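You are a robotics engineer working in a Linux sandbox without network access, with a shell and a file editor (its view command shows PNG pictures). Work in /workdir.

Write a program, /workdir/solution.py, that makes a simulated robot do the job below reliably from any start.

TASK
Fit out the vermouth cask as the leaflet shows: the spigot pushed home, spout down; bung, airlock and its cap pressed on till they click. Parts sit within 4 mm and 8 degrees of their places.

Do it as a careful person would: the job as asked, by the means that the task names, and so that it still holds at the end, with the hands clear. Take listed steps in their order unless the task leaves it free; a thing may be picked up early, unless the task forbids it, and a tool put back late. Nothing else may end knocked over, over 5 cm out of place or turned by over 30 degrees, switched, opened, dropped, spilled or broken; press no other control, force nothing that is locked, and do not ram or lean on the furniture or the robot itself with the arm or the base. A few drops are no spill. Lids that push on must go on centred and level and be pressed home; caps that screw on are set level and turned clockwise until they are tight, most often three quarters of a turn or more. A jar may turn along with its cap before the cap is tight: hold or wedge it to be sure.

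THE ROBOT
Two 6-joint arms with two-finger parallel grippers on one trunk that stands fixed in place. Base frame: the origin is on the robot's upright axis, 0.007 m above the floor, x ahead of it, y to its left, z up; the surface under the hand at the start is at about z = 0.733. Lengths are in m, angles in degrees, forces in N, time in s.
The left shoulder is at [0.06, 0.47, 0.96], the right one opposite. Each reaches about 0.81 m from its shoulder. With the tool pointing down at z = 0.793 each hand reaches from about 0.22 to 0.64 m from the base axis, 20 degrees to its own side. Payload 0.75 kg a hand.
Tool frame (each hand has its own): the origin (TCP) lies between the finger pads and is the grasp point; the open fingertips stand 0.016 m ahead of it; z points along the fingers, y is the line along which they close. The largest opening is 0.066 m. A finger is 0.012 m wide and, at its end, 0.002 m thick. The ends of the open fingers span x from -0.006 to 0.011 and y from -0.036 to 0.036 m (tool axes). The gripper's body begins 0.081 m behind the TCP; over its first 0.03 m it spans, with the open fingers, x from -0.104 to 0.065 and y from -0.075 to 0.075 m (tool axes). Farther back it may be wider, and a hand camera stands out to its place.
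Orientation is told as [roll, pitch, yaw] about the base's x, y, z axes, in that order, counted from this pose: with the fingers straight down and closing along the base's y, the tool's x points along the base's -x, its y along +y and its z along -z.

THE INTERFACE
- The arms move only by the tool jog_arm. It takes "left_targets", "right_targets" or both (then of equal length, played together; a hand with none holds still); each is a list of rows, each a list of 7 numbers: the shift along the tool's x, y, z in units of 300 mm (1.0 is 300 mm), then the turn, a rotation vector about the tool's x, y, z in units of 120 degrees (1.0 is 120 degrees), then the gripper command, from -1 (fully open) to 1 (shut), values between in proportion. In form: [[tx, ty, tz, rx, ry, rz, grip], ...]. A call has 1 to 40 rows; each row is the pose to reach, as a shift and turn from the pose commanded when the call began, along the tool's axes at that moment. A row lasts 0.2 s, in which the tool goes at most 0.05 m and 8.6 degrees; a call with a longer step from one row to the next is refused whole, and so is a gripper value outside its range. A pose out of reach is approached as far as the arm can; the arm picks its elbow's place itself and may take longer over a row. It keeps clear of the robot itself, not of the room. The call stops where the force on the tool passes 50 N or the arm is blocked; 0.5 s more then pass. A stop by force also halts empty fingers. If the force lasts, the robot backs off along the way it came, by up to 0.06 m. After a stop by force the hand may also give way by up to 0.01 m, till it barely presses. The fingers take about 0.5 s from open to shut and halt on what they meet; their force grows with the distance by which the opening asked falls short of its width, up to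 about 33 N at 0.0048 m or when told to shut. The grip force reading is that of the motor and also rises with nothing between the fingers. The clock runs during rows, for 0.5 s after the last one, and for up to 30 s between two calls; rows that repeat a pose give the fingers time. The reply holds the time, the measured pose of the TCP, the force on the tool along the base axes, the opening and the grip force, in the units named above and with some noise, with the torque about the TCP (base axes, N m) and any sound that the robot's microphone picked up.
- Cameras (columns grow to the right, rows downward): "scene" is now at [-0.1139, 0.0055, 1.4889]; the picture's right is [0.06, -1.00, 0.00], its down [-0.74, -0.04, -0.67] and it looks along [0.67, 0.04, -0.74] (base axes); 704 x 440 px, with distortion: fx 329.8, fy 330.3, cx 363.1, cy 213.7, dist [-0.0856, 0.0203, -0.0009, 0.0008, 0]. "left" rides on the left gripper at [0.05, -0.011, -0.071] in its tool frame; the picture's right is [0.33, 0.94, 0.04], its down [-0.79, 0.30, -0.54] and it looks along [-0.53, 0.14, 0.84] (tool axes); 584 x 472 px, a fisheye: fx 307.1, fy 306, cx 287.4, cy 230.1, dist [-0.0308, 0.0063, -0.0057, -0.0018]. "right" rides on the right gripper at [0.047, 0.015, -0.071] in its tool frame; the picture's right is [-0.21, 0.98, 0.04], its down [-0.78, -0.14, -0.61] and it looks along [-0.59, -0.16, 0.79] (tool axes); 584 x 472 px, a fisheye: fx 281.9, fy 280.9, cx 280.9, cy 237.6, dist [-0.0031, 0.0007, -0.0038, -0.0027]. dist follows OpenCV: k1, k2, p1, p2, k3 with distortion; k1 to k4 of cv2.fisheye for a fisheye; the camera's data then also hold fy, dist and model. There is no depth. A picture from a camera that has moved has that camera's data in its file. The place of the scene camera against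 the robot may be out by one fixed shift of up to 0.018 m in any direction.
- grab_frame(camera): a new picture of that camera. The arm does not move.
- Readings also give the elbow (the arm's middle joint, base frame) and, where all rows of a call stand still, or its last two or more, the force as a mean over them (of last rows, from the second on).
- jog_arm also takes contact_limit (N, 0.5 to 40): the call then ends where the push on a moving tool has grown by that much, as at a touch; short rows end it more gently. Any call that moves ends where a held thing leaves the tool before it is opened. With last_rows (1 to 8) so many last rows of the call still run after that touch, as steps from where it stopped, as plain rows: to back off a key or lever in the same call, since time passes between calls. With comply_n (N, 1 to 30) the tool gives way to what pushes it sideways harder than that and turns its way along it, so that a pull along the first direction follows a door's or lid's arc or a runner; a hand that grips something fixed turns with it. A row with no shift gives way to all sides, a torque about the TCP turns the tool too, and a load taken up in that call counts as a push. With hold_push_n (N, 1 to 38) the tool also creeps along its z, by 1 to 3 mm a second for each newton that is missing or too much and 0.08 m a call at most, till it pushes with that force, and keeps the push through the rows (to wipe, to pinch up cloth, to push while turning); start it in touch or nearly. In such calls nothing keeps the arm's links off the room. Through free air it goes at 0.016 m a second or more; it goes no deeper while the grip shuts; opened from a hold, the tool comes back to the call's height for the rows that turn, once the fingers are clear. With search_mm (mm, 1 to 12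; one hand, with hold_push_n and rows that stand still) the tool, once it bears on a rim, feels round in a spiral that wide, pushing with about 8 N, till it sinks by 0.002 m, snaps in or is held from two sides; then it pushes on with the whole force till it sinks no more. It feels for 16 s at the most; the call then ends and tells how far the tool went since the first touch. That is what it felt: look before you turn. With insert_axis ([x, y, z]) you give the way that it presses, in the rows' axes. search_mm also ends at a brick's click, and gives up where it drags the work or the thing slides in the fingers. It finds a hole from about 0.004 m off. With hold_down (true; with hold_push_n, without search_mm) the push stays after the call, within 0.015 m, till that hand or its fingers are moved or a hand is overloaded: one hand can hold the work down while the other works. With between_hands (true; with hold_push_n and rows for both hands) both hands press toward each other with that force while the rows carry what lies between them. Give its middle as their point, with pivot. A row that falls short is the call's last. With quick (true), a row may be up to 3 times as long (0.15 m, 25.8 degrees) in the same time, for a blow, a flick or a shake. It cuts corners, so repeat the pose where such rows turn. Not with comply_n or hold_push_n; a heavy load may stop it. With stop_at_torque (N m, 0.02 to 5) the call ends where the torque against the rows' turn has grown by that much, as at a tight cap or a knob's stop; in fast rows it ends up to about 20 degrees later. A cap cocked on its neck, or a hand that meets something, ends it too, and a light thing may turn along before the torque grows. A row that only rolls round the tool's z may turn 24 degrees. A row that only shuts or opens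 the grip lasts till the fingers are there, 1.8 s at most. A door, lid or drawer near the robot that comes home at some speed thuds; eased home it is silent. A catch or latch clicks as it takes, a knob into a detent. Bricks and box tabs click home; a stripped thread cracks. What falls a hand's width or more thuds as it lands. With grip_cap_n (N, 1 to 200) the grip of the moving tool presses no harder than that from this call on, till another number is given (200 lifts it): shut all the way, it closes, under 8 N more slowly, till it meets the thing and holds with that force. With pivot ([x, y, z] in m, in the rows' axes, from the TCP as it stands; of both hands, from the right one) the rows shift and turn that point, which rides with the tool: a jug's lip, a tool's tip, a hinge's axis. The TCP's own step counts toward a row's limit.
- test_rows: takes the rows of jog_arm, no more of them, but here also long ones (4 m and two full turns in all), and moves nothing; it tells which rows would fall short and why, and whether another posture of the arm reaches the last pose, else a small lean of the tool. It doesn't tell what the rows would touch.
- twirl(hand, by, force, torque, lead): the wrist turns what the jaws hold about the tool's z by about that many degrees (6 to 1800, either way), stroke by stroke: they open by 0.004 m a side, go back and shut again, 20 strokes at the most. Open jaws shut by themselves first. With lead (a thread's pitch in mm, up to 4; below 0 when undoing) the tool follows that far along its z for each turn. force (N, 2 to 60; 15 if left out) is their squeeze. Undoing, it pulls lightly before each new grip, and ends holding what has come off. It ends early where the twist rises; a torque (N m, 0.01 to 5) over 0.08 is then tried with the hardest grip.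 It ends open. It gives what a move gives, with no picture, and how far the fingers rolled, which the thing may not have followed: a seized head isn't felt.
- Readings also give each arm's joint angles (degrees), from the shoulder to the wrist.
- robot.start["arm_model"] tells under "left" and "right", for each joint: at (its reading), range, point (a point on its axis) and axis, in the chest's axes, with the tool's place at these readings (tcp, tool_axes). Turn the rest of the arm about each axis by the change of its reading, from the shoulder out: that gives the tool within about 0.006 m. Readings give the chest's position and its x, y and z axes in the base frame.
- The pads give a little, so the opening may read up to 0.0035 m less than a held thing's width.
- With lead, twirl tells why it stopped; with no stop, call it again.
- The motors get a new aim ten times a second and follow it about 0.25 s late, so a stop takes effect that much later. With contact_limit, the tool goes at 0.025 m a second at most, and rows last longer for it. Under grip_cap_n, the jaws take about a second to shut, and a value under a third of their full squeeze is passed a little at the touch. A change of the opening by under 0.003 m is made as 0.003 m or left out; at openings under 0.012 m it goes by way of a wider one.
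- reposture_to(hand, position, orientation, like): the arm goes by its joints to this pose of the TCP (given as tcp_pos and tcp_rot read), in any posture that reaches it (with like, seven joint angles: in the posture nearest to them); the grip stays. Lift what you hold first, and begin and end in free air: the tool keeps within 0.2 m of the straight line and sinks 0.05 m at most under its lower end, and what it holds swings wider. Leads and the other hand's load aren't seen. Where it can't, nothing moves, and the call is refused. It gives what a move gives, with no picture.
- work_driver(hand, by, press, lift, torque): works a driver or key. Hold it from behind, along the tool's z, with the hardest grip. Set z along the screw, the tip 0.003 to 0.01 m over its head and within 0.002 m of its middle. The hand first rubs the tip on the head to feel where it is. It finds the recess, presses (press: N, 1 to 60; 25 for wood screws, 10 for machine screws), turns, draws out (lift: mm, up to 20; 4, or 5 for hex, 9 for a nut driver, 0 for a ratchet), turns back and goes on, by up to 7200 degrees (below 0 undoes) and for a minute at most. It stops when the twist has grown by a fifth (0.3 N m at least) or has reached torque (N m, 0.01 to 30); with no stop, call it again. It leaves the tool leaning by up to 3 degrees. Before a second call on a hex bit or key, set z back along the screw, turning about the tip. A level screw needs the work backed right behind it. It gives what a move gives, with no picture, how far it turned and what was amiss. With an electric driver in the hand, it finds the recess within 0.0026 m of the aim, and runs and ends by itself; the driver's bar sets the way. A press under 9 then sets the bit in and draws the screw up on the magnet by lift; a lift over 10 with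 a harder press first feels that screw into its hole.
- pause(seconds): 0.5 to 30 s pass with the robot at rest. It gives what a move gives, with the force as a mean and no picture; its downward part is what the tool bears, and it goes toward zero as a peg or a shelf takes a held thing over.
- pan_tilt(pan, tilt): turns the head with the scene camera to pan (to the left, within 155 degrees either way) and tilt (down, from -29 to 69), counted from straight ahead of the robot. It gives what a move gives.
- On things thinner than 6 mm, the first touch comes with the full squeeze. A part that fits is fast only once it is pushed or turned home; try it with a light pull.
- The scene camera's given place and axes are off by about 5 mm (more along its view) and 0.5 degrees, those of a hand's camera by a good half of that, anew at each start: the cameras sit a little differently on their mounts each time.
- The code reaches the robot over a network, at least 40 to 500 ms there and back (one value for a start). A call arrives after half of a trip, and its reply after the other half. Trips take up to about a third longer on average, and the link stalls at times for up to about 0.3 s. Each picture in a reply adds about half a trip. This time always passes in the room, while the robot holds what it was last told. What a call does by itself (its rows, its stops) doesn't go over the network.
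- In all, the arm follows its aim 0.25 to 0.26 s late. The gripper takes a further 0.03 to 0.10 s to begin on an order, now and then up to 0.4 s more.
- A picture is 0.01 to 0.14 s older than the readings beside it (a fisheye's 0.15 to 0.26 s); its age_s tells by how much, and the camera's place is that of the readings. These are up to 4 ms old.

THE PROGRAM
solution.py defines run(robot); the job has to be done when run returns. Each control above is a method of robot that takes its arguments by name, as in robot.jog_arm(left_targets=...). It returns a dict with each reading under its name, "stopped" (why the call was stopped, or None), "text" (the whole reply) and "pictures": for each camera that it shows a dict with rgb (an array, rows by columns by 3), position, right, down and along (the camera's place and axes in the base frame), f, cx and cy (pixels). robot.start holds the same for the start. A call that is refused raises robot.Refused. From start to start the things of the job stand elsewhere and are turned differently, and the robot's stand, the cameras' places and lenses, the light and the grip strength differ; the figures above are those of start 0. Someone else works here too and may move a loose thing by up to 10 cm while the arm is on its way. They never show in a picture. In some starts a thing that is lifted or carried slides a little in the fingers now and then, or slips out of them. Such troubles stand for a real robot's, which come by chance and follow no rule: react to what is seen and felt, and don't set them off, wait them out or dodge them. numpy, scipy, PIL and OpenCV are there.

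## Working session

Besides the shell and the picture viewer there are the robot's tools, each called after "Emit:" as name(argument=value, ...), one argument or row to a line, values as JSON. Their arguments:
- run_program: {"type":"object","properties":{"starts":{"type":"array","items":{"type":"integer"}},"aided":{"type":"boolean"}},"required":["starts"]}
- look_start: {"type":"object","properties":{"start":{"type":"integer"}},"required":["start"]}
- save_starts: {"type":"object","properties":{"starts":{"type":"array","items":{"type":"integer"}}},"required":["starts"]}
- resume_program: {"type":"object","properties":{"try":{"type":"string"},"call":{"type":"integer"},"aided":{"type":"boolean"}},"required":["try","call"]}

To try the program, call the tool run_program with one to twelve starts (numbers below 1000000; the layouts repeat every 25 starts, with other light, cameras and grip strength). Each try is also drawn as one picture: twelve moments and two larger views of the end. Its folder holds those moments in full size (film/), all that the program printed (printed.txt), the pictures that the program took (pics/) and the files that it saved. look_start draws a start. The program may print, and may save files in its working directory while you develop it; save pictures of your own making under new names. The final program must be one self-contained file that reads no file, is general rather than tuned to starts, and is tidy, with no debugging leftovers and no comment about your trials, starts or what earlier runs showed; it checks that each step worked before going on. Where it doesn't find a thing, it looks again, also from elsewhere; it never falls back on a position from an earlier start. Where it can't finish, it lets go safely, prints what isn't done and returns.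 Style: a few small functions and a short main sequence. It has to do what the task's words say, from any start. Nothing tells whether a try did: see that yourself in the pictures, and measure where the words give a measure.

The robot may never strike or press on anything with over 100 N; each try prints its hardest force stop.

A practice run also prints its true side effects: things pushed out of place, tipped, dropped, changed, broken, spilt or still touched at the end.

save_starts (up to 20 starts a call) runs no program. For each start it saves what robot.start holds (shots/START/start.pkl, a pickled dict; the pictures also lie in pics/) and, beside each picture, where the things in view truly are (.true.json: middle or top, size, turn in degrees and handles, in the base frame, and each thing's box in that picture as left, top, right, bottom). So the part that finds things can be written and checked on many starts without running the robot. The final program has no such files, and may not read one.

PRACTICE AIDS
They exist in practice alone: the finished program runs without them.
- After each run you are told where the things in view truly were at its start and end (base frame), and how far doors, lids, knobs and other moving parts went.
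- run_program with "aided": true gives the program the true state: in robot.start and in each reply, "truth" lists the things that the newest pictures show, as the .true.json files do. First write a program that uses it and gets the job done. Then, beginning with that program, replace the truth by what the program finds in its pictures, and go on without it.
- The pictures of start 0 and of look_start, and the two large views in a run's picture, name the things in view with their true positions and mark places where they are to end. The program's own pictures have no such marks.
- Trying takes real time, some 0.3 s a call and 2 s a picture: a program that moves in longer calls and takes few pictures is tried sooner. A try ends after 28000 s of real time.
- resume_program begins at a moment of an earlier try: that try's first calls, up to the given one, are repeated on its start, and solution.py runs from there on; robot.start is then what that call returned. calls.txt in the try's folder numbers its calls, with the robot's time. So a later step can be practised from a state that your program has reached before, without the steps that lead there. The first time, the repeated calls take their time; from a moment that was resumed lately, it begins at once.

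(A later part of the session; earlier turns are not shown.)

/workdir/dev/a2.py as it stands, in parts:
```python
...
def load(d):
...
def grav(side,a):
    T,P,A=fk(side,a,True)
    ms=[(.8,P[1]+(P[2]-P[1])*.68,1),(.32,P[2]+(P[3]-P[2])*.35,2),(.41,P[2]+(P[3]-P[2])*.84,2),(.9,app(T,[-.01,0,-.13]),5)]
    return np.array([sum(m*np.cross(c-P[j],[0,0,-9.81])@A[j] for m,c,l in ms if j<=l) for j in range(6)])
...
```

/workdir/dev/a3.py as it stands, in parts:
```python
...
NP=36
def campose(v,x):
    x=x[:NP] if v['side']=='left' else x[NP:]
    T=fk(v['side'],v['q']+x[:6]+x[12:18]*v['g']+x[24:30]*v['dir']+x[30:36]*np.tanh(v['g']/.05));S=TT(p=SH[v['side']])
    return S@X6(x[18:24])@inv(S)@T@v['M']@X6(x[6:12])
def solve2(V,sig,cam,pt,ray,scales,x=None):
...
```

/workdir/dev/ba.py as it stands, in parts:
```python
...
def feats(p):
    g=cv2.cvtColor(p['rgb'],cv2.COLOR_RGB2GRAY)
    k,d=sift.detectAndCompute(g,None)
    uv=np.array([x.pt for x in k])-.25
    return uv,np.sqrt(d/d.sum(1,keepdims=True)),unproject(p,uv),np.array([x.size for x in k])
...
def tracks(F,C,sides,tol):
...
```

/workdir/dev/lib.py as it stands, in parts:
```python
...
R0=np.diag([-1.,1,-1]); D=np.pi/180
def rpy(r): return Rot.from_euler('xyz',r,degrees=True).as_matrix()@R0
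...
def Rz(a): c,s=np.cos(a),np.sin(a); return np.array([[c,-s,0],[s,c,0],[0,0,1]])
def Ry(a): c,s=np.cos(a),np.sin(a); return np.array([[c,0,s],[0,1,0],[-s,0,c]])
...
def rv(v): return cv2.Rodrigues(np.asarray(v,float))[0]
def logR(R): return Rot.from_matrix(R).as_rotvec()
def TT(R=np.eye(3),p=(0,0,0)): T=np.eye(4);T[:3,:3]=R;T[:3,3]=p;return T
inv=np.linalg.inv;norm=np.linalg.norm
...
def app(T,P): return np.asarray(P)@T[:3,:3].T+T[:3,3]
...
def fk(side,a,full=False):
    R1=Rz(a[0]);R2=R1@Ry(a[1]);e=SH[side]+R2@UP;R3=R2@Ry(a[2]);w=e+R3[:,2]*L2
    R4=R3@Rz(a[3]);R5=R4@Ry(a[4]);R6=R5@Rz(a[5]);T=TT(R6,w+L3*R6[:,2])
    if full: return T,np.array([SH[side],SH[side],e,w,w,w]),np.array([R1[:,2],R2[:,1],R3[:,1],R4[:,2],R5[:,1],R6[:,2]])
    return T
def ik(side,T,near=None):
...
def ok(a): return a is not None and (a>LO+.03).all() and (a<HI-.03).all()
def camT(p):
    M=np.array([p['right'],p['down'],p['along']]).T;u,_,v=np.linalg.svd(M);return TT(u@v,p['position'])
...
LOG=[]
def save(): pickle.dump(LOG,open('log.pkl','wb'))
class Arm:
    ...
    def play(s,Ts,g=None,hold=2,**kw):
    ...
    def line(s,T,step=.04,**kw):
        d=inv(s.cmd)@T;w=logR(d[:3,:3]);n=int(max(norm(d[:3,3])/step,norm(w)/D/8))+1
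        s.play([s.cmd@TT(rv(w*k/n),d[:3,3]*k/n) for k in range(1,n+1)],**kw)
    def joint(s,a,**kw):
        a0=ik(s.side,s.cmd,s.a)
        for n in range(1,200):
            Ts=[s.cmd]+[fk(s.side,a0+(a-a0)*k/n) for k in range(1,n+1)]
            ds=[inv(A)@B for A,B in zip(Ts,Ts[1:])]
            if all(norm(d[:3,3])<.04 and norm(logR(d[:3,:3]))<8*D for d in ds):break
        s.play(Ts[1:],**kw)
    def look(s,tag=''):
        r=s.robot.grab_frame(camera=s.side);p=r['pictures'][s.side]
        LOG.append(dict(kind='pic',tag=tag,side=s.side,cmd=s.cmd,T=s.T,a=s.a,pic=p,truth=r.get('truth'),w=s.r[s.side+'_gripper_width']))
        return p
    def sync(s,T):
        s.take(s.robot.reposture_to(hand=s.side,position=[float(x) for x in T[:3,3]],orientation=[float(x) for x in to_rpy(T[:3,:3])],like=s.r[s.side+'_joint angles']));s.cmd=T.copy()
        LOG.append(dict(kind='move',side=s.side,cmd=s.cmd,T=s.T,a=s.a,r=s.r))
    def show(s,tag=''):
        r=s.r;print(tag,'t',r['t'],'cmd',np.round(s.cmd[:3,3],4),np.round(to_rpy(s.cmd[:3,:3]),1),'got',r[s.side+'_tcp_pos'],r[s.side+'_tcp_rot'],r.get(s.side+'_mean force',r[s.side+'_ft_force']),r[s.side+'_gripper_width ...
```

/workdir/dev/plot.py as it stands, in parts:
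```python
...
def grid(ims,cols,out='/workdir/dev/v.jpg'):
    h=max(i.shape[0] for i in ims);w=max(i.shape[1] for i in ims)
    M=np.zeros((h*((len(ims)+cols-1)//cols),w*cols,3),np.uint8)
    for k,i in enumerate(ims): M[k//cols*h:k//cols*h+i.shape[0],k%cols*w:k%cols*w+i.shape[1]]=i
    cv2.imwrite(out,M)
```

View /workdir/dev/v.jpg

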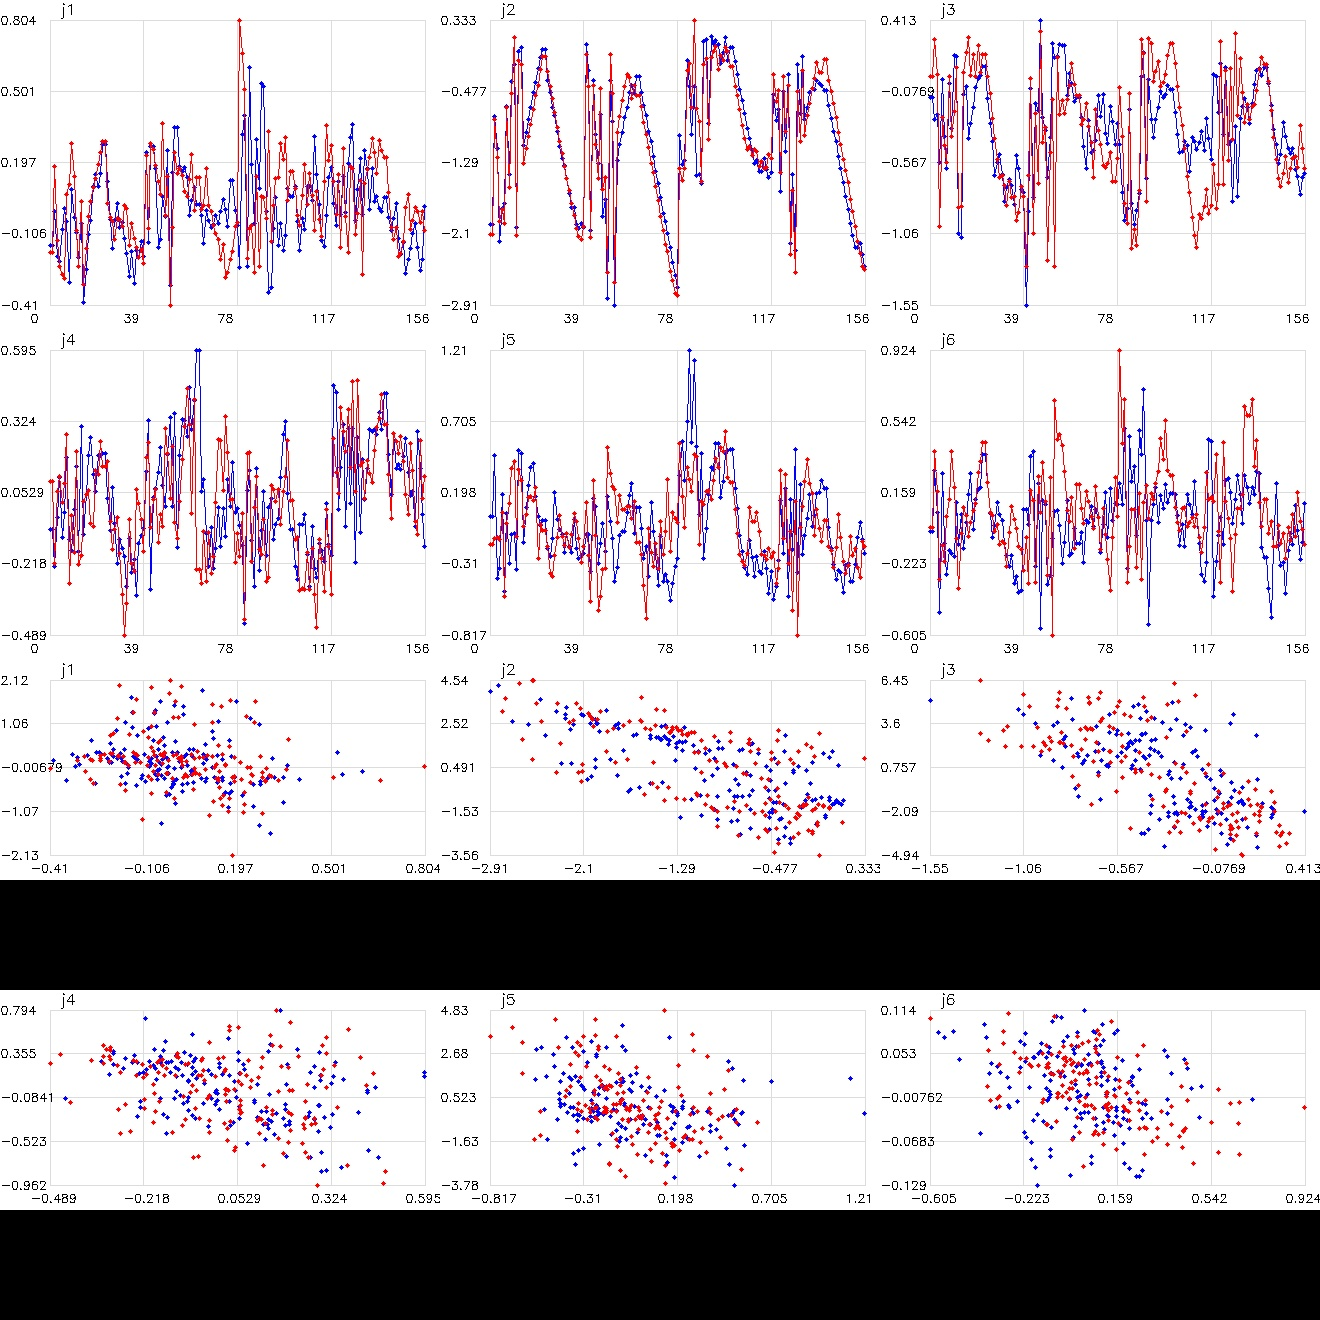

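```bash
cd /workdir; cat > dev/a4.py <<'E'
from a2 import *
from plot import *
V=[v for v in pickle.load(open(f'runs/006_start20/log.pkl','rb')) if v['kind']=='move']
for v in V[55:82]:
    print(np.round((ik('right',v['cmd'],v['a'])-V[55]['a'])/D,2),np.round((v['a']-V[55]['a'])/D,1),v['r']['right_mean force'])
E
python3 dev/a4.py | tr -s ' '
cat > solution.py <<'E'
import sys;sys.path.insert(0,'/workdir/dev')
from lib import *
def test(arm,T):
    d=inv(arm.cmd)@T
    return arm.robot.test_rows(right_targets=[[float(x) for x in [*(d[:3,3]/.3),*(logR(d[:3,:3])/D/120),-1]]])['text']
def run(robot):
    rng=np.random.default_rng(1)
    arm=Arm(robot,'right');s='right'
    for yaw in(0,90,-179):
      for x in(.18,.2,.22,.24,.26,.28,.3):
        arm.sync(TT(rpy([0,0,yaw]),[x,-.2,1.0]))
        print(yaw,x,test(arm,TT(rpy([0,0,yaw]),[x,-.2,.7]))[20:140])
    z=[t for t in robot.start['truth'] if t['name']=='vermouth cask'][0]['foot_top_z'][0]
    P=np.array([.3,-.22,z])
    arm.sync(TT(R0,P+[0,0,.25]))
    arm.line(TT(R0,P+[0,0,.05]),g=1);arm.show()
    arm.line(TT(R0,P+[0,0,-.01]),step=.005,contact_limit=6);arm.show('contact')
    arm.line(arm.cmd);arm.show('hold')
    arm.sync(TT(R0,P+[0,0,.04]));arm.show('sync')
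    arm.line(arm.cmd,hold=15,hold_push_n=10);arm.show('push')
    arm.line(arm.cmd);arm.show('hold')
    arm.line(TT(p=[0,0,.02])@arm.cmd);arm.show('up20')
    arm.line(arm.cmd,hold=15,hold_push_n=15,search_mm=4);arm.show('search')
    arm.line(arm.cmd);arm.show('hold')
    arm.line(TT(p=[0,0,.02])@arm.cmd);arm.show('up20')
    arm.sync(TT(R0,P+[0,0,.04]));arm.show('sync')
    for k in range(13):
        arm.line(TT(p=[0,0,-.005])@arm.cmd);arm.show('down')
    arm.line(TT(p=[0,0,.1])@arm.cmd);arm.show('up')
    for k in range(8):
        arm.play([TT(R0,P+[0,0,h]) for h in (.09,.1,.1,.08,.07,.06,.05)]);arm.show('rep')
    save()
E
```

```text
[ 0.36 -2.94 0.19 0.36 -0.48 0.07] [0. 0. 0. 0. 0. 0.] [-0.61, -0.94, -7.73]
[ 0.35 -1.25 1.83 -1.82 -0.4 0.15] [ 0. 0. 1.7 -1.7 -0.1 0.1] [9.2, 7.19, 5.58]
[ 0.5 -1.1 1.98 -1.67 -0.25 0.3 ] [ 0.3 0. 1.7 -1.9 -0.1 0.3] [3.95, 3.01, 3.25]
[ 0.65 -0.95 2.13 -1.52 -0.1 0.45] [ 0.5 0. 1.9 -1.9 0. 0.7] [3.86, 2.95, 3.31]
[ 0.8 -0.8 2.28 -1.37 0.05 0.6 ] [ 0.6 0. 2. -1.7 0.2 0.7] [1.58, 1.14, 3.08]
[ 0.95 -0.65 2.43 -1.22 0.2 0.75] [ 0.8 0. 2.5 -1.5 0.2 0.6] [2.09, 1.48, 4.43]
[ 1.1 -0.5 2.58 -1.07 0.35 0.9 ] [ 1.1 0. 2.5 -1.5 0.2 1. ] [-1.39, -1.98, 2.53]
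[ 1.25 -0.35 2.73 -0.92 0.5 1.05] [ 1.2 0.1 2.7 -1.2 0.3 1.2] [1.13, 0.39, 4.56]
[ 1.4 -0.2 2.88 -0.77 0.65 1.2 ] [ 1.3 0.3 3. -1.2 0.8 1.2] [-6.82, -5.94, -0.74]
[ 1.55 -0.05 3.03 -0.62 0.8 1.35] [ 1.5 0.3 3.1 -1.2 0.8 1.4] [2.21, 0.86, 5.58]
[ 1.55 -0.05 3.03 -0.62 0.8 1.35] [ 1.5 0.3 3.1 -1.2 0.8 1.4] [1.8, 0.76, 5.21]
[ 1.4 -0.2 2.88 -0.77 0.65 1.2 ] [ 1.4 0.3 3.1 -0.8 0.7 1.2] [2.0, 2.59, 5.24]
[ 1.25 -0.35 2.73 -0.92 0.5 1.05] [ 1.4 0.3 3.2 -1. 0.8 1.2] [-13.96, -10.82, -5.5]
[ 1.1 -0.5 2.58 -1.07 0.35 0.9 ] [ 1.1 0.3 3.1 -1. 0.6 0.9] [-12.21, -9.46, -4.42]
[ 0.95 -0.65 2.43 -1.22 0.2 0.75] [ 1. 0.3 2.7 -1. 0.6 0.7] [-13.94, -11.03, -5.38]
[ 0.8 -0.8 2.28 -1.37 0.05 0.6 ] [ 0.9 0.3 2.7 -1.3 0. 0.5] [-2.25, -1.66, 0.48]
[ 0.65 -0.95 2.13 -1.52 -0.1 0.45] [ 0.7 0.3 2.6 -1.3 0. 0.5] [-11.7, -8.8, -6.42]
[ 0.5 -1.1 1.98 -1.67 -0.25 0.3 ] [ 0.5 0.3 2.4 -1.5 0. 0.2] [-10.03, -7.87, -6.05]
[ 0.35 -1.25 1.83 -1.82 -0.4 0.15] [ 0.4 0.3 1.9 -1.8 0.1 0.1] [-6.95, -5.01, -4.03]
[ 0.2 -1.4 1.68 -1.97 -0.55 0. ] [ 0.2 0.3 1.9 -1.8 -0.4 0.1] [6.78, 6.11, 2.5]
[ 0.05 -1.55 1.53 -2.12 -0.7 -0.15] [ 0. 0.3 1.7 -2.1 -0.3 -0.2] [1.32, 2.11, -0.41]
[-0.1 -1.7 1.38 -2.27 -0.85 -0.3 ] [-0.1 0.3 1.7 -2.2 -0.4 -0.5] [-3.61, -2.57, -3.66]
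[-0.25 -1.85 1.23 -2.42 -1. -0.45] [-0.2 0.3 1.6 -2.5 -0.5 -0.4] [-3.5, -2.2, -5.4]
[-0.4 -2. 1.08 -2.57 -1.15 -0.6 ] [-0.5 0.3 1.2 -2.6 -0.5 -0.8] [-4.57, -2.94, -6.63]
[-0.55 -2.15 0.93 -2.72 -1.3 -0.75] [-0.7 0.3 1.2 -2.9 -0.8 -0.8] [5.0, 4.14, -1.81]
[-0.7 -2.3 0.78 -2.87 -1.45 -0.9 ] [-0.7 0.3 1.2 -2.9 -1.1 -1. ] [3.69, 3.61, -3.15]
[-0.85 -2.45 0.63 -3.02 -1.6 -1.05] [-0.8 0.3 0.9 -3. -1.3 -1.2] [5.49, 4.9, -2.85]
```

Emit:
run_program(
  starts=[23],
  aided=true,
)

```text
start 23: the program ran to its end; ended at 102 s after 76 calls; force stops 2, the hardest at 65 N; side effects: none; picture: runs/007_start23/film.png
truly, at the start (base frame, m): vermouth cask middle [0.462, 0.053, 0.838], turned -91.0 degrees; wooden spigot middle [0.573, 0.177, 0.756], turned 178.0 degrees; spigot handle middle [0.448, -0.117, 0.763], turned 94.0 degrees; copper drip cup middle [0.503, -0.073, 0.757], turned -63.0 degrees; airlock float middle [0.374, -0.32, 0.768], turned 31.0 degrees; bored bung middle [0.389, -0.173, 0.756], turned -1.0 degrees; airlock body middle [0.637, -0.082, 0.762], turned 133.0 degrees; airlock cap middle [0.33, 0.171, 0.756], turned 48.0 degrees; fittings block middle [0.526, -0.218, 0.754], turned -84.0 degrees; tap rest middle [0.523, 0.294, 0.763], turned -81.0 degrees
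truly, at the end (base frame, m): vermouth cask middle [0.462, 0.053, 0.838], turned -91.0 degrees; wooden spigot middle [0.573, 0.177, 0.756], turned 178.0 degrees; spigot handle middle [0.448, -0.117, 0.763], turned 94.0 degrees; copper drip cup middle [0.503, -0.073, 0.757], turned -63.0 degrees; airlock float middle [0.374, -0.32, 0.768], turned 31.0 degrees; bored bung middle [0.389, -0.173, 0.756], turned -1.0 degrees; airlock body middle [0.637, -0.082, 0.762], turned 133.0 degrees; airlock cap middle [0.33, 0.171, 0.756], turned 48.0 degrees; fittings block middle [0.526, -0.218, 0.754], turned -84.0 degrees; tap rest middle [0.523, 0.294, 0.763], turned -81.0 degrees
.4 cmd [ 0.3   -0.22   0.729] [0. 0. 0.] got [0.2981, -0.2223, 0.7604] [-0.4, -0.2, 0.2] [-9.24, -10.36, 41.6] 0.0 None ['stops so far: 1, the hardest at 53 N'] []
STOP stopped in row 2 (right hand): the force on the tool passed its limit at 65 N (the readings are from after the stop); the commanded pose is now the measured one
down t 79.4 cmd [ 0.3   -0.22   0.724] [0. 0. 0.] got [0.2977, -0.2224, 0.7604] [-0.5, -0.2, 0.4] [-0.8, -0.5, 5.3] 0.0 stopped in row 2 (right hand): the force on the tool passed its limit at 65 N (the readings are from after the stop); the commanded pose is now the measured one ['stops so far: 2, the hardest at 65 N', 'stopped in row 2 (right hand): the force on the tool passed its limit at 65 N (the readings are from after the stop); the commanded pose is now the measured one'] []
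down t 80.7 cmd [ 0.3   -0.22   0.719] [0. 0. 0.] got [0.2977, -0.2224, 0.7605] [-0.5, -0.3, 0.4] [-4.11, -3.96, 11.53] 0.0 None ['stops so far: 2, the hardest at 65 N'] []
up t 82.4 cmd [ 0.3   -0.22   0.819] [0. 0. 0.] got [0.2935, -0.227, 0.8454] [-1.6, 0.8, 0.0] [-0.8, -2.08, -10.19] 0.0 None ['stops so far: 2, the hardest at 65 N'] []
rep t 84.9 cmd [ 0.3   -0.22   0.794] [0. 0. 0.] got [0.2999, -0.2195, 0.8355] [0.1, -0.8, 0.1] [2.08, 2.01, 6.23] 0.0 None ['stops so far: 2, the hardest at 65 N'] []
rep t 87.3 cmd [ 0.3   -0.22   0.794] [0. 0. 0.] got [0.2997, -0.2197, 0.8357] [0.2, -0.8, 0.1] [1.41, 3.28, 6.62] 0.0 None ['stops so far: 2, the hardest at 65 N'] []
rep t 89.8 cmd [ 0.3   -0.22   0.794] [0. 0. 0.] got [0.2998, -0.22, 0.8364] [0.2, -0.9, 0.1] [2.36, 2.55, 6.84] 0.0 None ['stops so far: 2, the hardest at 65 N'] []
rep t 92.3 cmd [ 0.3   -0.22   0.794] [0. 0. 0.] got [0.3014, -0.2191, 0.8361] [0.2, -0.8, 0.0] [1.74, 3.04, 6.66] 0.0 None ['stops so far: 2, the hardest at 65 N'] []
rep t 94.8 cmd [ 0.3   -0.22   0.794] [0. 0. 0.] got [0.3, -0.2201, 0.8364] [0.2, -0.8, 0.0] [1.82, 2.48, 6.92] 0.0 None ['stops so far: 2, the hardest at 65 N'] []
rep t 97.4 cmd [ 0.3   -0.22   0.794] [0. 0. 0.] got [0.2999, -0.2203, 0.8359] [0.2, -0.8, 0.0] [2.26, 2.17, 6.91] 0.0 None ['stops so far: 2, the hardest at 65 N'] []
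rep t 99.9 cmd [ 0.3   -0.22   0.794] [0. 0. 0.] got [0.3004, -0.2187, 0.8362] [0.2, -0.8, 0.1] [2.73, 2.73, 6.85] 0.0 None ['stops so far: 2, the hardest at 65 N'] []
rep t 102.3 cmd [ 0.3   -0.22   0.794] [0. 0. 0.] got [0.3002, -0.219, 0.8349] [0.2, -0.8, 0.1] [2.35, 2.36, 7.02] 0.0 None ['stops so far: 2, the hardest at 65 N'] []
```

```bash
cd /workdir; head -42 runs/007_start23/printed.txt | tr -s ' '
```

```text
0 0.18 l short: row 1 (row 1: the arm would meet the robot's body; short by 0.154 m and 0.0 degrees; no clear posture reaches t
0 0.2 l short: row 1 (row 1: the arm would meet the robot's body; short by 0.097 m and 0.0 degrees; no clear posture reaches t
0 0.22 l short: row 1 (row 1: the arm would meet the robot's body; short by 0.068 m and 0.0 degrees; no clear posture reaches t
0 0.24 l short: row 1 (row 1: the arm would meet the robot's body; short by 0.058 m and 0.0 degrees; no clear posture reaches t
0 0.26 h
0 0.28 h
0 0.3 h
90 0.18 l short: row 1 (row 1: the arm would meet the robot's body; short by 0.154 m and 0.0 degrees; no clear posture reaches t
90 0.2 l short: row 1 (row 1: the arm would meet the robot's body; short by 0.154 m and 0.0 degrees; no clear posture reaches t
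90 0.22 l short: row 1 (row 1: the arm would meet the robot's body; short by 0.134 m and 0.0 degrees; no clear posture reaches t
90 0.24 l short: row 1 (row 1: the arm would meet the robot's body; short by 0.065 m and 0.0 degrees; no clear posture reaches t
90 0.26 h
90 0.28 h
90 0.3 h
-179 0.18 l short: row 1 (row 1: the arm would meet the robot's body; short by 0.153 m and 0.0 degrees; no clear posture reaches t
-179 0.2 l short: row 1 (row 1: the arm would meet the robot's body; short by 0.101 m and 0.0 degrees; no clear posture reaches t
-179 0.22 l short: row 1 (row 1: the arm would meet the robot's body; short by 0.044 m and 0.0 degrees; no clear posture reaches t
-179 0.24 l short: row 1 (row 1: the arm would meet the robot's body; short by 0.044 m and 0.0 degrees; no clear posture reaches t
-179 0.26 l short: row 1 (row 1: the arm would meet the robot's body; short by 0.044 m and 0.0 degrees; no clear posture reaches t
-179 0.28 l short: row 1 (row 1: the arm would meet the robot's body; short by 0.044 m and 0.0 degrees; no clear posture reaches t
-179 0.3 h
 t 31.2 cmd [ 0.3 -0.22 0.794] [0. 0. 0.] got [0.3003, -0.2185, 0.7961] [0.0, 0.1, 0.0] [1.74, 3.59, 5.71] 0.0 None [] []
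STOP stopped in row 10 (right hand): the force on the tool changed by as much as was asked; the commanded pose now lies on the row's line, as far along as the tool got
contact t 33.8 cmd [ 0.3 -0.22 0.734] [0. 0. 0.] got [0.2999, -0.22, 0.7605] [0.0, 0.1, 0.0] [-3.4, -3.3, 3.1] 0.0 stopped in row 10 (right hand): the force on the tool changed by as much as was asked; the commanded pose now lies on the row's line, as far along as the tool got ["stopped in row 10 (right hand): the force on the tool changed by as much as was asked; the commanded pose now lies on the row's line, as far along as the tool got"] []
hold t 35.1 cmd [ 0.3 -0.22 0.734] [0. 0. 0.] got [0.2999, -0.22, 0.7605] [0.0, 0.1, 0.0] [-3.4, -3.57, 2.53] 0.0 None [] []
sync t 36.1 cmd [ 0.3 -0.22 0.784] [0. 0. 0.] got [0.2963, -0.2248, 0.7705] [-1.4, 1.2, 0.0] [6.5, 5.6, -9.5] 0.0 None [] []
push t 39.9 cmd [ 0.3 -0.22 0.784] [0. 0. 0.] got [0.3009, -0.2203, 0.7606] [0.0, -0.2, 0.1] [1.6, 0.32, 12.63] 0.0 None [] []
hold t 41.2 cmd [ 0.3 -0.22 0.784] [0. 0. 0.] got [0.3009, -0.2203, 0.7606] [0.0, -0.2, 0.1] [-1.17, -2.22, 21.6] 0.0 None [] []
up20 t 42.5 cmd [ 0.3 -0.22 0.804] [0. 0. 0.] got [0.2965, -0.2245, 0.7631] [-1.3, 1.0, 0.0] [7.92, 7.7, -10.27] 0.0 None [] []
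search t 60.8 cmd [ 0.3 -0.22 0.804] [0. 0. 0.] got [0.2981, -0.222, 0.7609] [0.3, -1.2, -0.6] [3.18, 0.51, 14.14] 0.0 None ['the right tool went since the first touch: [-0.0024, -0.0011, 0.0001]'] []
hold t 62.1 cmd [ 0.3 -0.22 0.804] [0. 0. 0.] got [0.2981, -0.222, 0.7609] [0.3, -1.2, -0.6] [-1.44, -15.5, 18.73] 0.0 None [] []
up20 t 63.4 cmd [ 0.3 -0.22 0.824] [0. 0. 0.] got [0.2842, -0.224, 0.761] [-1.8, 1.3, -0.1] [3.05, 1.33, -9.43] 0.0 None [] []
sync t 64.3 cmd [ 0.3 -0.22 0.784] [0. 0. 0.] got [0.2914, -0.227, 0.7691] [-1.9, 1.5, 0.0] [-3.3, -1.5, -10.7] 0.0 None [] []
down t 65.6 cmd [ 0.3 -0.22 0.779] [0. 0. 0.] got [0.2932, -0.2268, 0.7696] [-1.7, 1.3, 0.0] [-4.55, -3.57, -3.6] 0.0 None [] []
down t 66.9 cmd [ 0.3 -0.22 0.774] [0. 0. 0.] got [0.2955, -0.2243, 0.7694] [-1.0, 0.6, 0.0] [-4.66, -3.8, 1.41] 0.0 None [] []
down t 68.2 cmd [ 0.3 -0.22 0.769] [0. 0. 0.] got [0.2965, -0.223, 0.7673] [-0.7, 0.4, 0.0] [-7.86, -6.82, 5.98] 0.0 None [] []
down t 69.5 cmd [ 0.3 -0.22 0.764] [0. 0. 0.] got [0.2973, -0.2228, 0.7625] [-0.5, 0.2, 0.0] [-5.34, -4.42, 6.25] 0.0 None [] []
down t 70.9 cmd [ 0.3 -0.22 0.759] [0. 0. 0.] got [0.2976, -0.2226, 0.7605] [-0.4, 0.1, 0.0] [-5.31, -5.15, 14.08] 0.0 None [] []
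down t 72.2 cmd [ 0.3 -0.22 0.754] [0. 0. 0.] got [0.2977, -0.2226, 0.7605] [-0.4, 0.1, 0.0] [-10.45, -12.13, 27.69] 0.0 None [] []
down t 73.5 cmd [ 0.3 -0.22 0.749] [0. 0. 0.] got [0.2979, -0.2225, 0.7604] [-0.3, 0.1, 0.0] [-12.63, -15.73, 44.25] 0.0 None [] []
STOP stopped in row 2 (right hand): the force on the tool passed its limit at 53 N (the readings are from after the stop); the commanded pose is now the measured one
down t 74.5 cmd [ 0.3 -0.22 0.744] [0. 0. 0.] got [0.2976, -0.2226, 0.7605] [-0.5, 0.0, 0.0] [2.2, 1.5, 2.0] 0.0 stopped in row 2 (right hand): the force on the tool passed its limit at 53 N (the readings are from after the stop); the commanded pose is now the measured one ['stops so far: 1, the hardest at 53 N', 'stopped in row 2 (right hand): the force on the tool passed its limit at 53 N (the readings are from after the stop); the commanded pose is now the measured one'] []
```

```bash
cd /workdir
cat > solution.py <<'E'
import sys;sys.path.insert(0,'/workdir/dev')
from lib import *
SURVEY=[((.22,.06,1.03),(0,0,0)),((.25,.12,1.05),(-20,15,70)),((.24,.30,1.06),(0,15,-20)),((.42,.12,1.07),(-10,0,50)),((.52,.26,1.07),(0,0,-75)),((.5,.42,1.07),(15,-15,-150)),((.36,.5,1.07),(-15,-25,-100)),((.28,.5,1.07),(25,15,-10))]
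def mirror(s,p,r):
    g=1 if s=='left' else -1
    return TT(rv(np.array([r[0]*g,r[1],0])*D)@Rz(r[2]*g*D)@R0,np.array(p)*[1,g,1])
HP=np.array([[x,y,z] for x in(-.01,.01) for y in(-.036,0,.036) for z in(.016,0)]+[[x,y,-.04] for x in(-.025,.025) for y in np.linspace(-.06,.06,5)]+[[x,y,z] for x in np.linspace(-.104,.065,7) for y in np.linspace(-.075,.075,6) for z in(-.075,-.11,-.15) if abs(y)<.05 or abs(x)<.05]+[[.06,0,-.06]]+[[x,y,-.21] for x in(-.04,.04) for y in(-.04,.04)])
def clear(s,a,B):
    T,P,_=fk(s,a,True);Q=np.r_[app(T,HP),np.linspace(P[2],P[3],8)-[0,0,.04]];m=1
    for c,yaw,h in B:
        q=np.abs((Q-c)@Rz(yaw))-h;m=min(m,(norm(np.maximum(q,0),axis=1)+np.minimum(q.max(1),0)).min())
    return m
def run(robot):
    rng=np.random.default_rng(1)
    A={s:Arm(robot,s) for s in('left','right')};truth={}
    LOG.append(dict(kind='start',r=robot.start))
    for s,arm in A.items():
        arm.sync(arm.T);arm.joint(ik(s,mirror(s,*SURVEY[2])))
    for s,arm in A.items():
        for v in SURVEY:
            a=ik(s,mirror(s,*v));assert ok(a),v
            arm.joint(a,hold=4);arm.look('survey')
            for t in LOG[-1]['truth']:truth[t['name']]=t
    z0=truth['vermouth cask']['foot_top_z'][0]
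    B=[([0,0,.4],0,[.175,1,.435]),([0,0,0],0,[2,2,z0])]
    for n,t in truth.items():
        h=np.array(t['size'])/2
        if t['tilt']: h=[h.max(),h.max(),np.diff(t['foot_top_z'])[0]/2]
        if 'cask' in n:
            ax=Rz(t['yaw']*D)[:,1];B.append((t['centre']+ax*h[1]*.34,t['yaw']*D,h*[1,.66,1]));B.append(([*t['centre'][:2],z0],t['yaw']*D,[h[0],h[1],.02]))
        else: B.append((t['centre'],t['yaw']*D,h))
    t=truth['vermouth cask'];c=np.array(t['centre']);k=t['size'][1]/.28
    targets=[(n,np.array(truth[n]['centre']),.115,[0,25,45,55,62,62]) for n in('wooden spigot','spigot handle','copper drip cup','airlock float','bored bung','airlock body','airlock cap')]
    targets+=[('top',c+ax*.045*k+[0,0,.099*k],.12,[0,40,70]),('face',c-ax*.04*k-[0,0,.02],.17,[40,60,70,75]),('cask',c+ax*.02,.27,[0,40,60,75,75])]
    for s,arm in A.items():
        for n,c,d,tilts in targets:
            if (c[1]>0)!=(s=='left'):continue
            for tl in tilts:
              for _ in range(1500):
                V=Rz(rng.uniform(0,6.3))@Ry(-(tl*(1-_/5000)-15)*D)@Rz(rng.choice([0,np.pi])*0)@R0
                u=V@[-.26,0,.97]
                if n=='face' and u@ax<.8*np.sin(tl*D):continue
                T=TT(V,c-u*d-V@arm.mount[:3,3]);a=ik(s,T);U=T.copy();U[2,3]=1.06;U[:2,3]-=V[:2,2]*.06;b=ik(s,U)
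                if not(ok(a) and ok(b)) or min(a[4],b[4])<.2:continue
                if all(clear(s,a+(b-a)*k,B)>.016 and clear(s,b+(arm.a-b)*k*.9,B)>.016 for k in np.linspace(0,1,12)):
                    arm.joint(b,hold=0);arm.joint(a,hold=4);arm.look(n);arm.joint(b,hold=0);arm.sync(U);break
        arm.joint(ik(s,mirror(s,*SURVEY[-1])))
    A['left'].joint(ik('left',TT(Rz(-np.pi/2)@Ry(-60*D)@R0,[.3,.08,1.19])),hold=4)
    for yaw,g in((0,-1),(45,-1),(90,-1),(135,-1),(-90,-1),(-90,1)):
        A['right'].joint(ik('right',TT(Rz(yaw*D)@R0,[.3,-.1,1.05])),hold=4,g=g);A['left'].look('hand');LOG[-1]['other']=A['right'].a
    save()
E
```

```text
(no output)
```

Emit:
run_program(
  starts=[8,20,13],
  aided=true,
)

```text
start 8: the program ran to its end; ended at 230 s after 106 calls; force stops 0; side effects: none; picture: runs/008_start8/film.png
truly, at the start (base frame, m): vermouth cask middle [0.405, 0.203, 0.84], turned -91.0 degrees; wooden spigot middle [0.51, 0.485, 0.749], turned -36.0 degrees; spigot handle middle [0.289, -0.095, 0.756], turned -59.0 degrees; copper drip cup middle [0.325, 0.411, 0.749], turned -138.0 degrees; airlock float middle [0.371, 0.069, 0.762], turned -144.0 degrees; bored bung middle [0.431, -0.207, 0.749], turned 3.0 degrees; airlock body middle [0.593, 0.025, 0.755], turned 49.0 degrees; airlock cap middle [0.366, -0.214, 0.749], turned -87.0 degrees; tap rest middle [0.418, 0.379, 0.757], turned -136.0 degrees; fittings block middle [0.497, -0.112, 0.747], turned -45.0 degrees; leaflet middle [0.687, 0.3, 0.866], turned -85.0 degrees
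truly, at the end (base frame, m): vermouth cask middle [0.405, 0.203, 0.84], turned -91.0 degrees; wooden spigot middle [0.51, 0.485, 0.749], turned -36.0 degrees; spigot handle middle [0.289, -0.095, 0.756], turned -59.0 degrees; copper drip cup middle [0.325, 0.411, 0.749], turned -138.0 degrees; airlock float middle [0.371, 0.069, 0.762], turned -144.0 degrees; bored bung middle [0.431, -0.207, 0.749], turned 3.0 degrees; airlock body middle [0.593, 0.025, 0.755], turned 49.0 degrees; airlock cap middle [0.366, -0.214, 0.749], turned -87.0 degrees; fittings block middle [0.497, -0.112, 0.747], turned -45.0 degrees

start 20: the program ran to its end; ended at 218 s after 106 calls; force stops 0; side effects: none; picture: runs/008_start20/film.png
truly, at the start (base frame, m): vermouth cask middle [0.393, 0.057, 0.837], turned -94.0 degrees; wooden spigot middle [0.329, 0.319, 0.748], turned 116.0 degrees; spigot handle middle [0.525, -0.132, 0.755], turned -19.0 degrees; copper drip cup middle [0.337, -0.216, 0.748], turned 145.0 degrees; airlock float middle [0.372, -0.102, 0.761], turned -106.0 degrees; bored bung middle [0.351, -0.292, 0.748], turned 86.0 degrees; airlock body middle [0.299, -0.113, 0.754], turned -142.0 degrees; airlock cap middle [0.523, 0.218, 0.748], turned 86.0 degrees; tap rest middle [0.423, 0.247, 0.756], turned -127.0 degrees; fittings block middle [0.443, -0.179, 0.746], turned -94.0 degrees; leaflet middle [0.69, 0.168, 0.858], turned -98.0 degrees
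truly, at the end (base frame, m): vermouth cask middle [0.393, 0.057, 0.837], turned -94.0 degrees; wooden spigot middle [0.329, 0.319, 0.748], turned 116.0 degrees; spigot handle middle [0.525, -0.132, 0.755], turned -19.0 degrees; copper drip cup middle [0.337, -0.216, 0.748], turned 145.0 degrees; airlock float middle [0.372, -0.102, 0.761], turned -106.0 degrees; bored bung middle [0.351, -0.292, 0.748], turned 86.0 degrees; airlock body middle [0.299, -0.113, 0.754], turned -142.0 degrees; airlock cap middle [0.523, 0.218, 0.748], turned 86.0 degrees; fittings block middle [0.443, -0.179, 0.746], turned -94.0 degrees

start 13: the program ran to its end; ended at 208 s after 106 calls; force stops 0; side effects: none; picture: runs/008_start13/film.png
truly, at the start (base frame, m): vermouth cask middle [0.426, 0.184, 0.838], turned -95.0 degrees; wooden spigot middle [0.502, 0.357, 0.75], turned 79.0 degrees; spigot handle middle [0.559, -0.174, 0.757], turned 12.0 degrees; copper drip cup middle [0.25, 0.43, 0.75], turned -131.0 degrees; airlock float middle [0.614, 0.116, 0.763], turned -139.0 degrees; bored bung middle [0.441, 0.012, 0.75], turned -49.0 degrees; airlock body middle [0.452, -0.067, 0.756], turned 125.0 degrees; airlock cap middle [0.33, 0.02, 0.75], turned 37.0 degrees; fittings block middle [0.559, -0.051, 0.748], turned -78.0 degrees; tap rest middle [0.444, 0.432, 0.758], turned -85.0 degrees
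truly, at the end (base frame, m): vermouth cask middle [0.426, 0.184, 0.838], turned -95.0 degrees; wooden spigot middle [0.502, 0.357, 0.75], turned 79.0 degrees; spigot handle middle [0.559, -0.174, 0.757], turned 12.0 degrees; copper drip cup middle [0.25, 0.43, 0.75], turned -131.0 degrees; airlock float middle [0.614, 0.116, 0.763], turned -139.0 degrees; bored bung middle [0.441, 0.012, 0.75], turned -49.0 degrees; airlock body middle [0.452, -0.067, 0.756], turned 125.0 degrees; airlock cap middle [0.33, 0.02, 0.75], turned 37.0 degrees; fittings block middle [0.559, -0.051, 0.748], turned -78.0 degrees
```

```bash
cd /workdir; cat > dev/a5.py <<'E'
from a3 import *
def load2(d):
    V=[v for v in pickle.load(open(d+'/log.pkl','rb')) if v['kind']=='pic']
    for s in('left','right'):
        Ms=[inv(v['T'])@camT(v['pic']) for v in V if v['side']==s];M=TT(Rot.from_matrix([m[:3,:3] for m in Ms]).mean().as_matrix(),np.median([m[:3,3] for m in Ms],0))
        for v in V:
            if v['side']==s: v['M']=M;v['q']=ik(s,camT(v['pic'])@inv(M),v['a']);v['dir']=np.zeros(6);v['g']=grav(s,v['q'])
    return V
if __name__=='__main__':
  for d in sys.argv[1:]:
    V=load2(d);F=[feats(v['pic']) for v in V];S=[v['side'] for v in V]
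    print([v['tag'] for v in V][16:])
    sig=np.tile(np.r_[[.5*D]*3,[3*D]*3,[.003]*3,[.5*D]*3,[0]*24]+1e-8,2)
    x,sd,C,X=solve2(V[:16],sig,*tracks(F[:16],[camT(v['pic']) for v in V],S,.15),[.1]*3+[.03]*3+[.01]*4+[.003]*8)
    def pr():
        for y in(x[:NP],x[NP:],sd): print('off',np.round(y[:6]/D,2),'m',np.round(y[6:9]*1e3,1),np.round(y[9:12]/D,2))
    pr()
    tr=tracks(F,[campose(v,x) for v in V],S,.006)
    x,sd,C,X=solve2(V,sig,*tr,[.01]*4+[.003]*10,x);pr()
    for v,c in zip(V,C):v['C']=c;v['x']=x
    pickle.dump(V,open(d+'/V.pkl','wb'))
E
python3 dev/a5.py runs/008_start{8,13,20} | tr -s ' '
```

```text
['top', 'top', 'top', 'face', 'face', 'face', 'cask', 'cask', 'cask', 'cask', 'cask', 'hand', 'hand', 'hand', 'hand', 'hand', 'hand']
med px 0.2065 cost 101.5
off [-0.44 -0.19 -0.2 1.52 0.36 -0.54] m [-0.5 -2.4 4.5] [-0.08 0.15 0.1 ]
off [-0.51 -0.41 0.11 1.9 -0.86 -4.91] m [-2. -2.2 -2.1] [-0.07 -0.01 -0.12]
off [0.08 0.06 0.05 0.02 0.05 0.49] m [0.5 0.3 0.4] [0.03 0.29 0.4 ]
med px 0.2085 cost 460.3
off [-0.35 -0.23 -0.28 1.53 0.45 -0.55] m [-0.5 -2.1 4. ] [-0.08 0.15 0.1 ]
off [-0.47 -0.5 0.31 1.87 -0.95 -4.84] m [-1.3 -2.6 -4.2] [-0.16 0.05 -0.1 ]
off [0.04 0.02 0.02 0. 0.01 0.49] m [0.5 0.1 0.1] [0.02 0.28 0.4 ]
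['top', 'top', 'top', 'face', 'face', 'face', 'cask', 'cask', 'cask', 'cask', 'cask', 'hand', 'hand', 'hand', 'hand', 'hand', 'hand']
med px 0.2294 cost 126.7
off [ 0.18 0.29 -0.54 -1.98 -1.98 0.78] m [-2.4 -3.1 0.7] [-0.04 0.07 0.17]
off [-0.93 -0.17 0.06 0.48 0.65 2.03] m [1.1 4.6 6.1] [-0.26 -0.3 -0.13]
off [0.11 0.07 0.05 0.02 0.05 0.49] m [0.6 0.3 0.3] [0.04 0.28 0.4 ]
med px 0.2344 cost 510.8
off [-0.11 0.26 -0.41 -1.93 -2.1 0.73] m [-2.5 -3.4 1.1] [-0.02 0.09 0.19]
off [-1.03 -0.11 0.3 0.61 0.5 1.93] m [-0.1 4.6 6.5] [-0.2 -0.21 -0.04]
off [0.05 0.02 0.01 0. 0.01 0.49] m [0.5 0.1 0.1] [0.03 0.28 0.4 ]
['top', 'top', 'top', 'face', 'face', 'face', 'cask', 'cask', 'cask', 'cask', 'cask', 'hand', 'hand', 'hand', 'hand', 'hand', 'hand']
med px 0.2098 cost 115.1
off [ 0.57 0.24 0.23 -0.48 2.45 0.26] m [-0.5 0.4 -4.5] [-0.17 0.02 0.04]
off [ 1.09 0.44 0.07 -2.32 1.3 -3.88] m [-0.2 -2. -1.3] [0.3 0.23 0.01]
off [0.04 0.06 0.06 0.02 0.05 0.49] m [0.5 0.3 0.4] [0.05 0.28 0.39]
med px 0.2370 cost 671.6
off [ 0.55 0.29 0.19 -0.52 2.51 0.31] m [-0. 1. -5.3] [-0.19 0.01 0.02]
off [ 1.09 0.35 0.1 -2.31 1.34 -3.93] m [-0.5 -2. -1.6] [0.31 0.24 0.03]
off [0.02 0.02 0.02 0. 0.01 0.49] m [0.5 0.1 0.1] [0.05 0.28 0.39]
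```

```bash
cd /workdir; cat > dev/a6.py <<'E'
from lib import *
from plot import *
import sys
V=pickle.load(open(sys.argv[1]+'/V.pkl','rb'))
ims=[]
for i,v in enumerate(V):
    if v['tag'] in sys.argv[3:]:
        im=v['pic']['rgb'][::-1,::-1,::-1].copy();cv2.putText(im,str(i),(3,20),0,.7,(0,255,0),2);ims.append(im)
grid(ims,int(sys.argv[2]))
E
python3 dev/a6.py runs/008_start20 3 top face cask
sed -i 's/,\.115,\[0,25,45,55,62,62\]/,.135,[0,25,45,55,68,68]/; s/clear(s,a+(b-a)\*k,B)>.016/clear(s,a+(b-a)*k,B)>.01/; s/^    targets+=/    _=/; s/for yaw,g in((0,-1),(45,-1),(90,-1),(135,-1),(-90,-1),(-90,1))/for yaw,g in()/' solution.py
sed -i 's/U\[2,3\]=1.06;U\[:2,3\]-=V\[:2,2\]\*.06/U[2,3]=1.03;U[:2,3]-=V[:2,2]*.03/' solution.py; grep -n "B=\[" solution.py; grep -n "if t\['tilt'\]" solution.py
```

```text
25:    B=[([0,0,.4],0,[.175,1,.435]),([0,0,0],0,[2,2,z0])]
28:        if t['tilt']: h=[h.max(),h.max(),np.diff(t['foot_top_z'])[0]/2]
```

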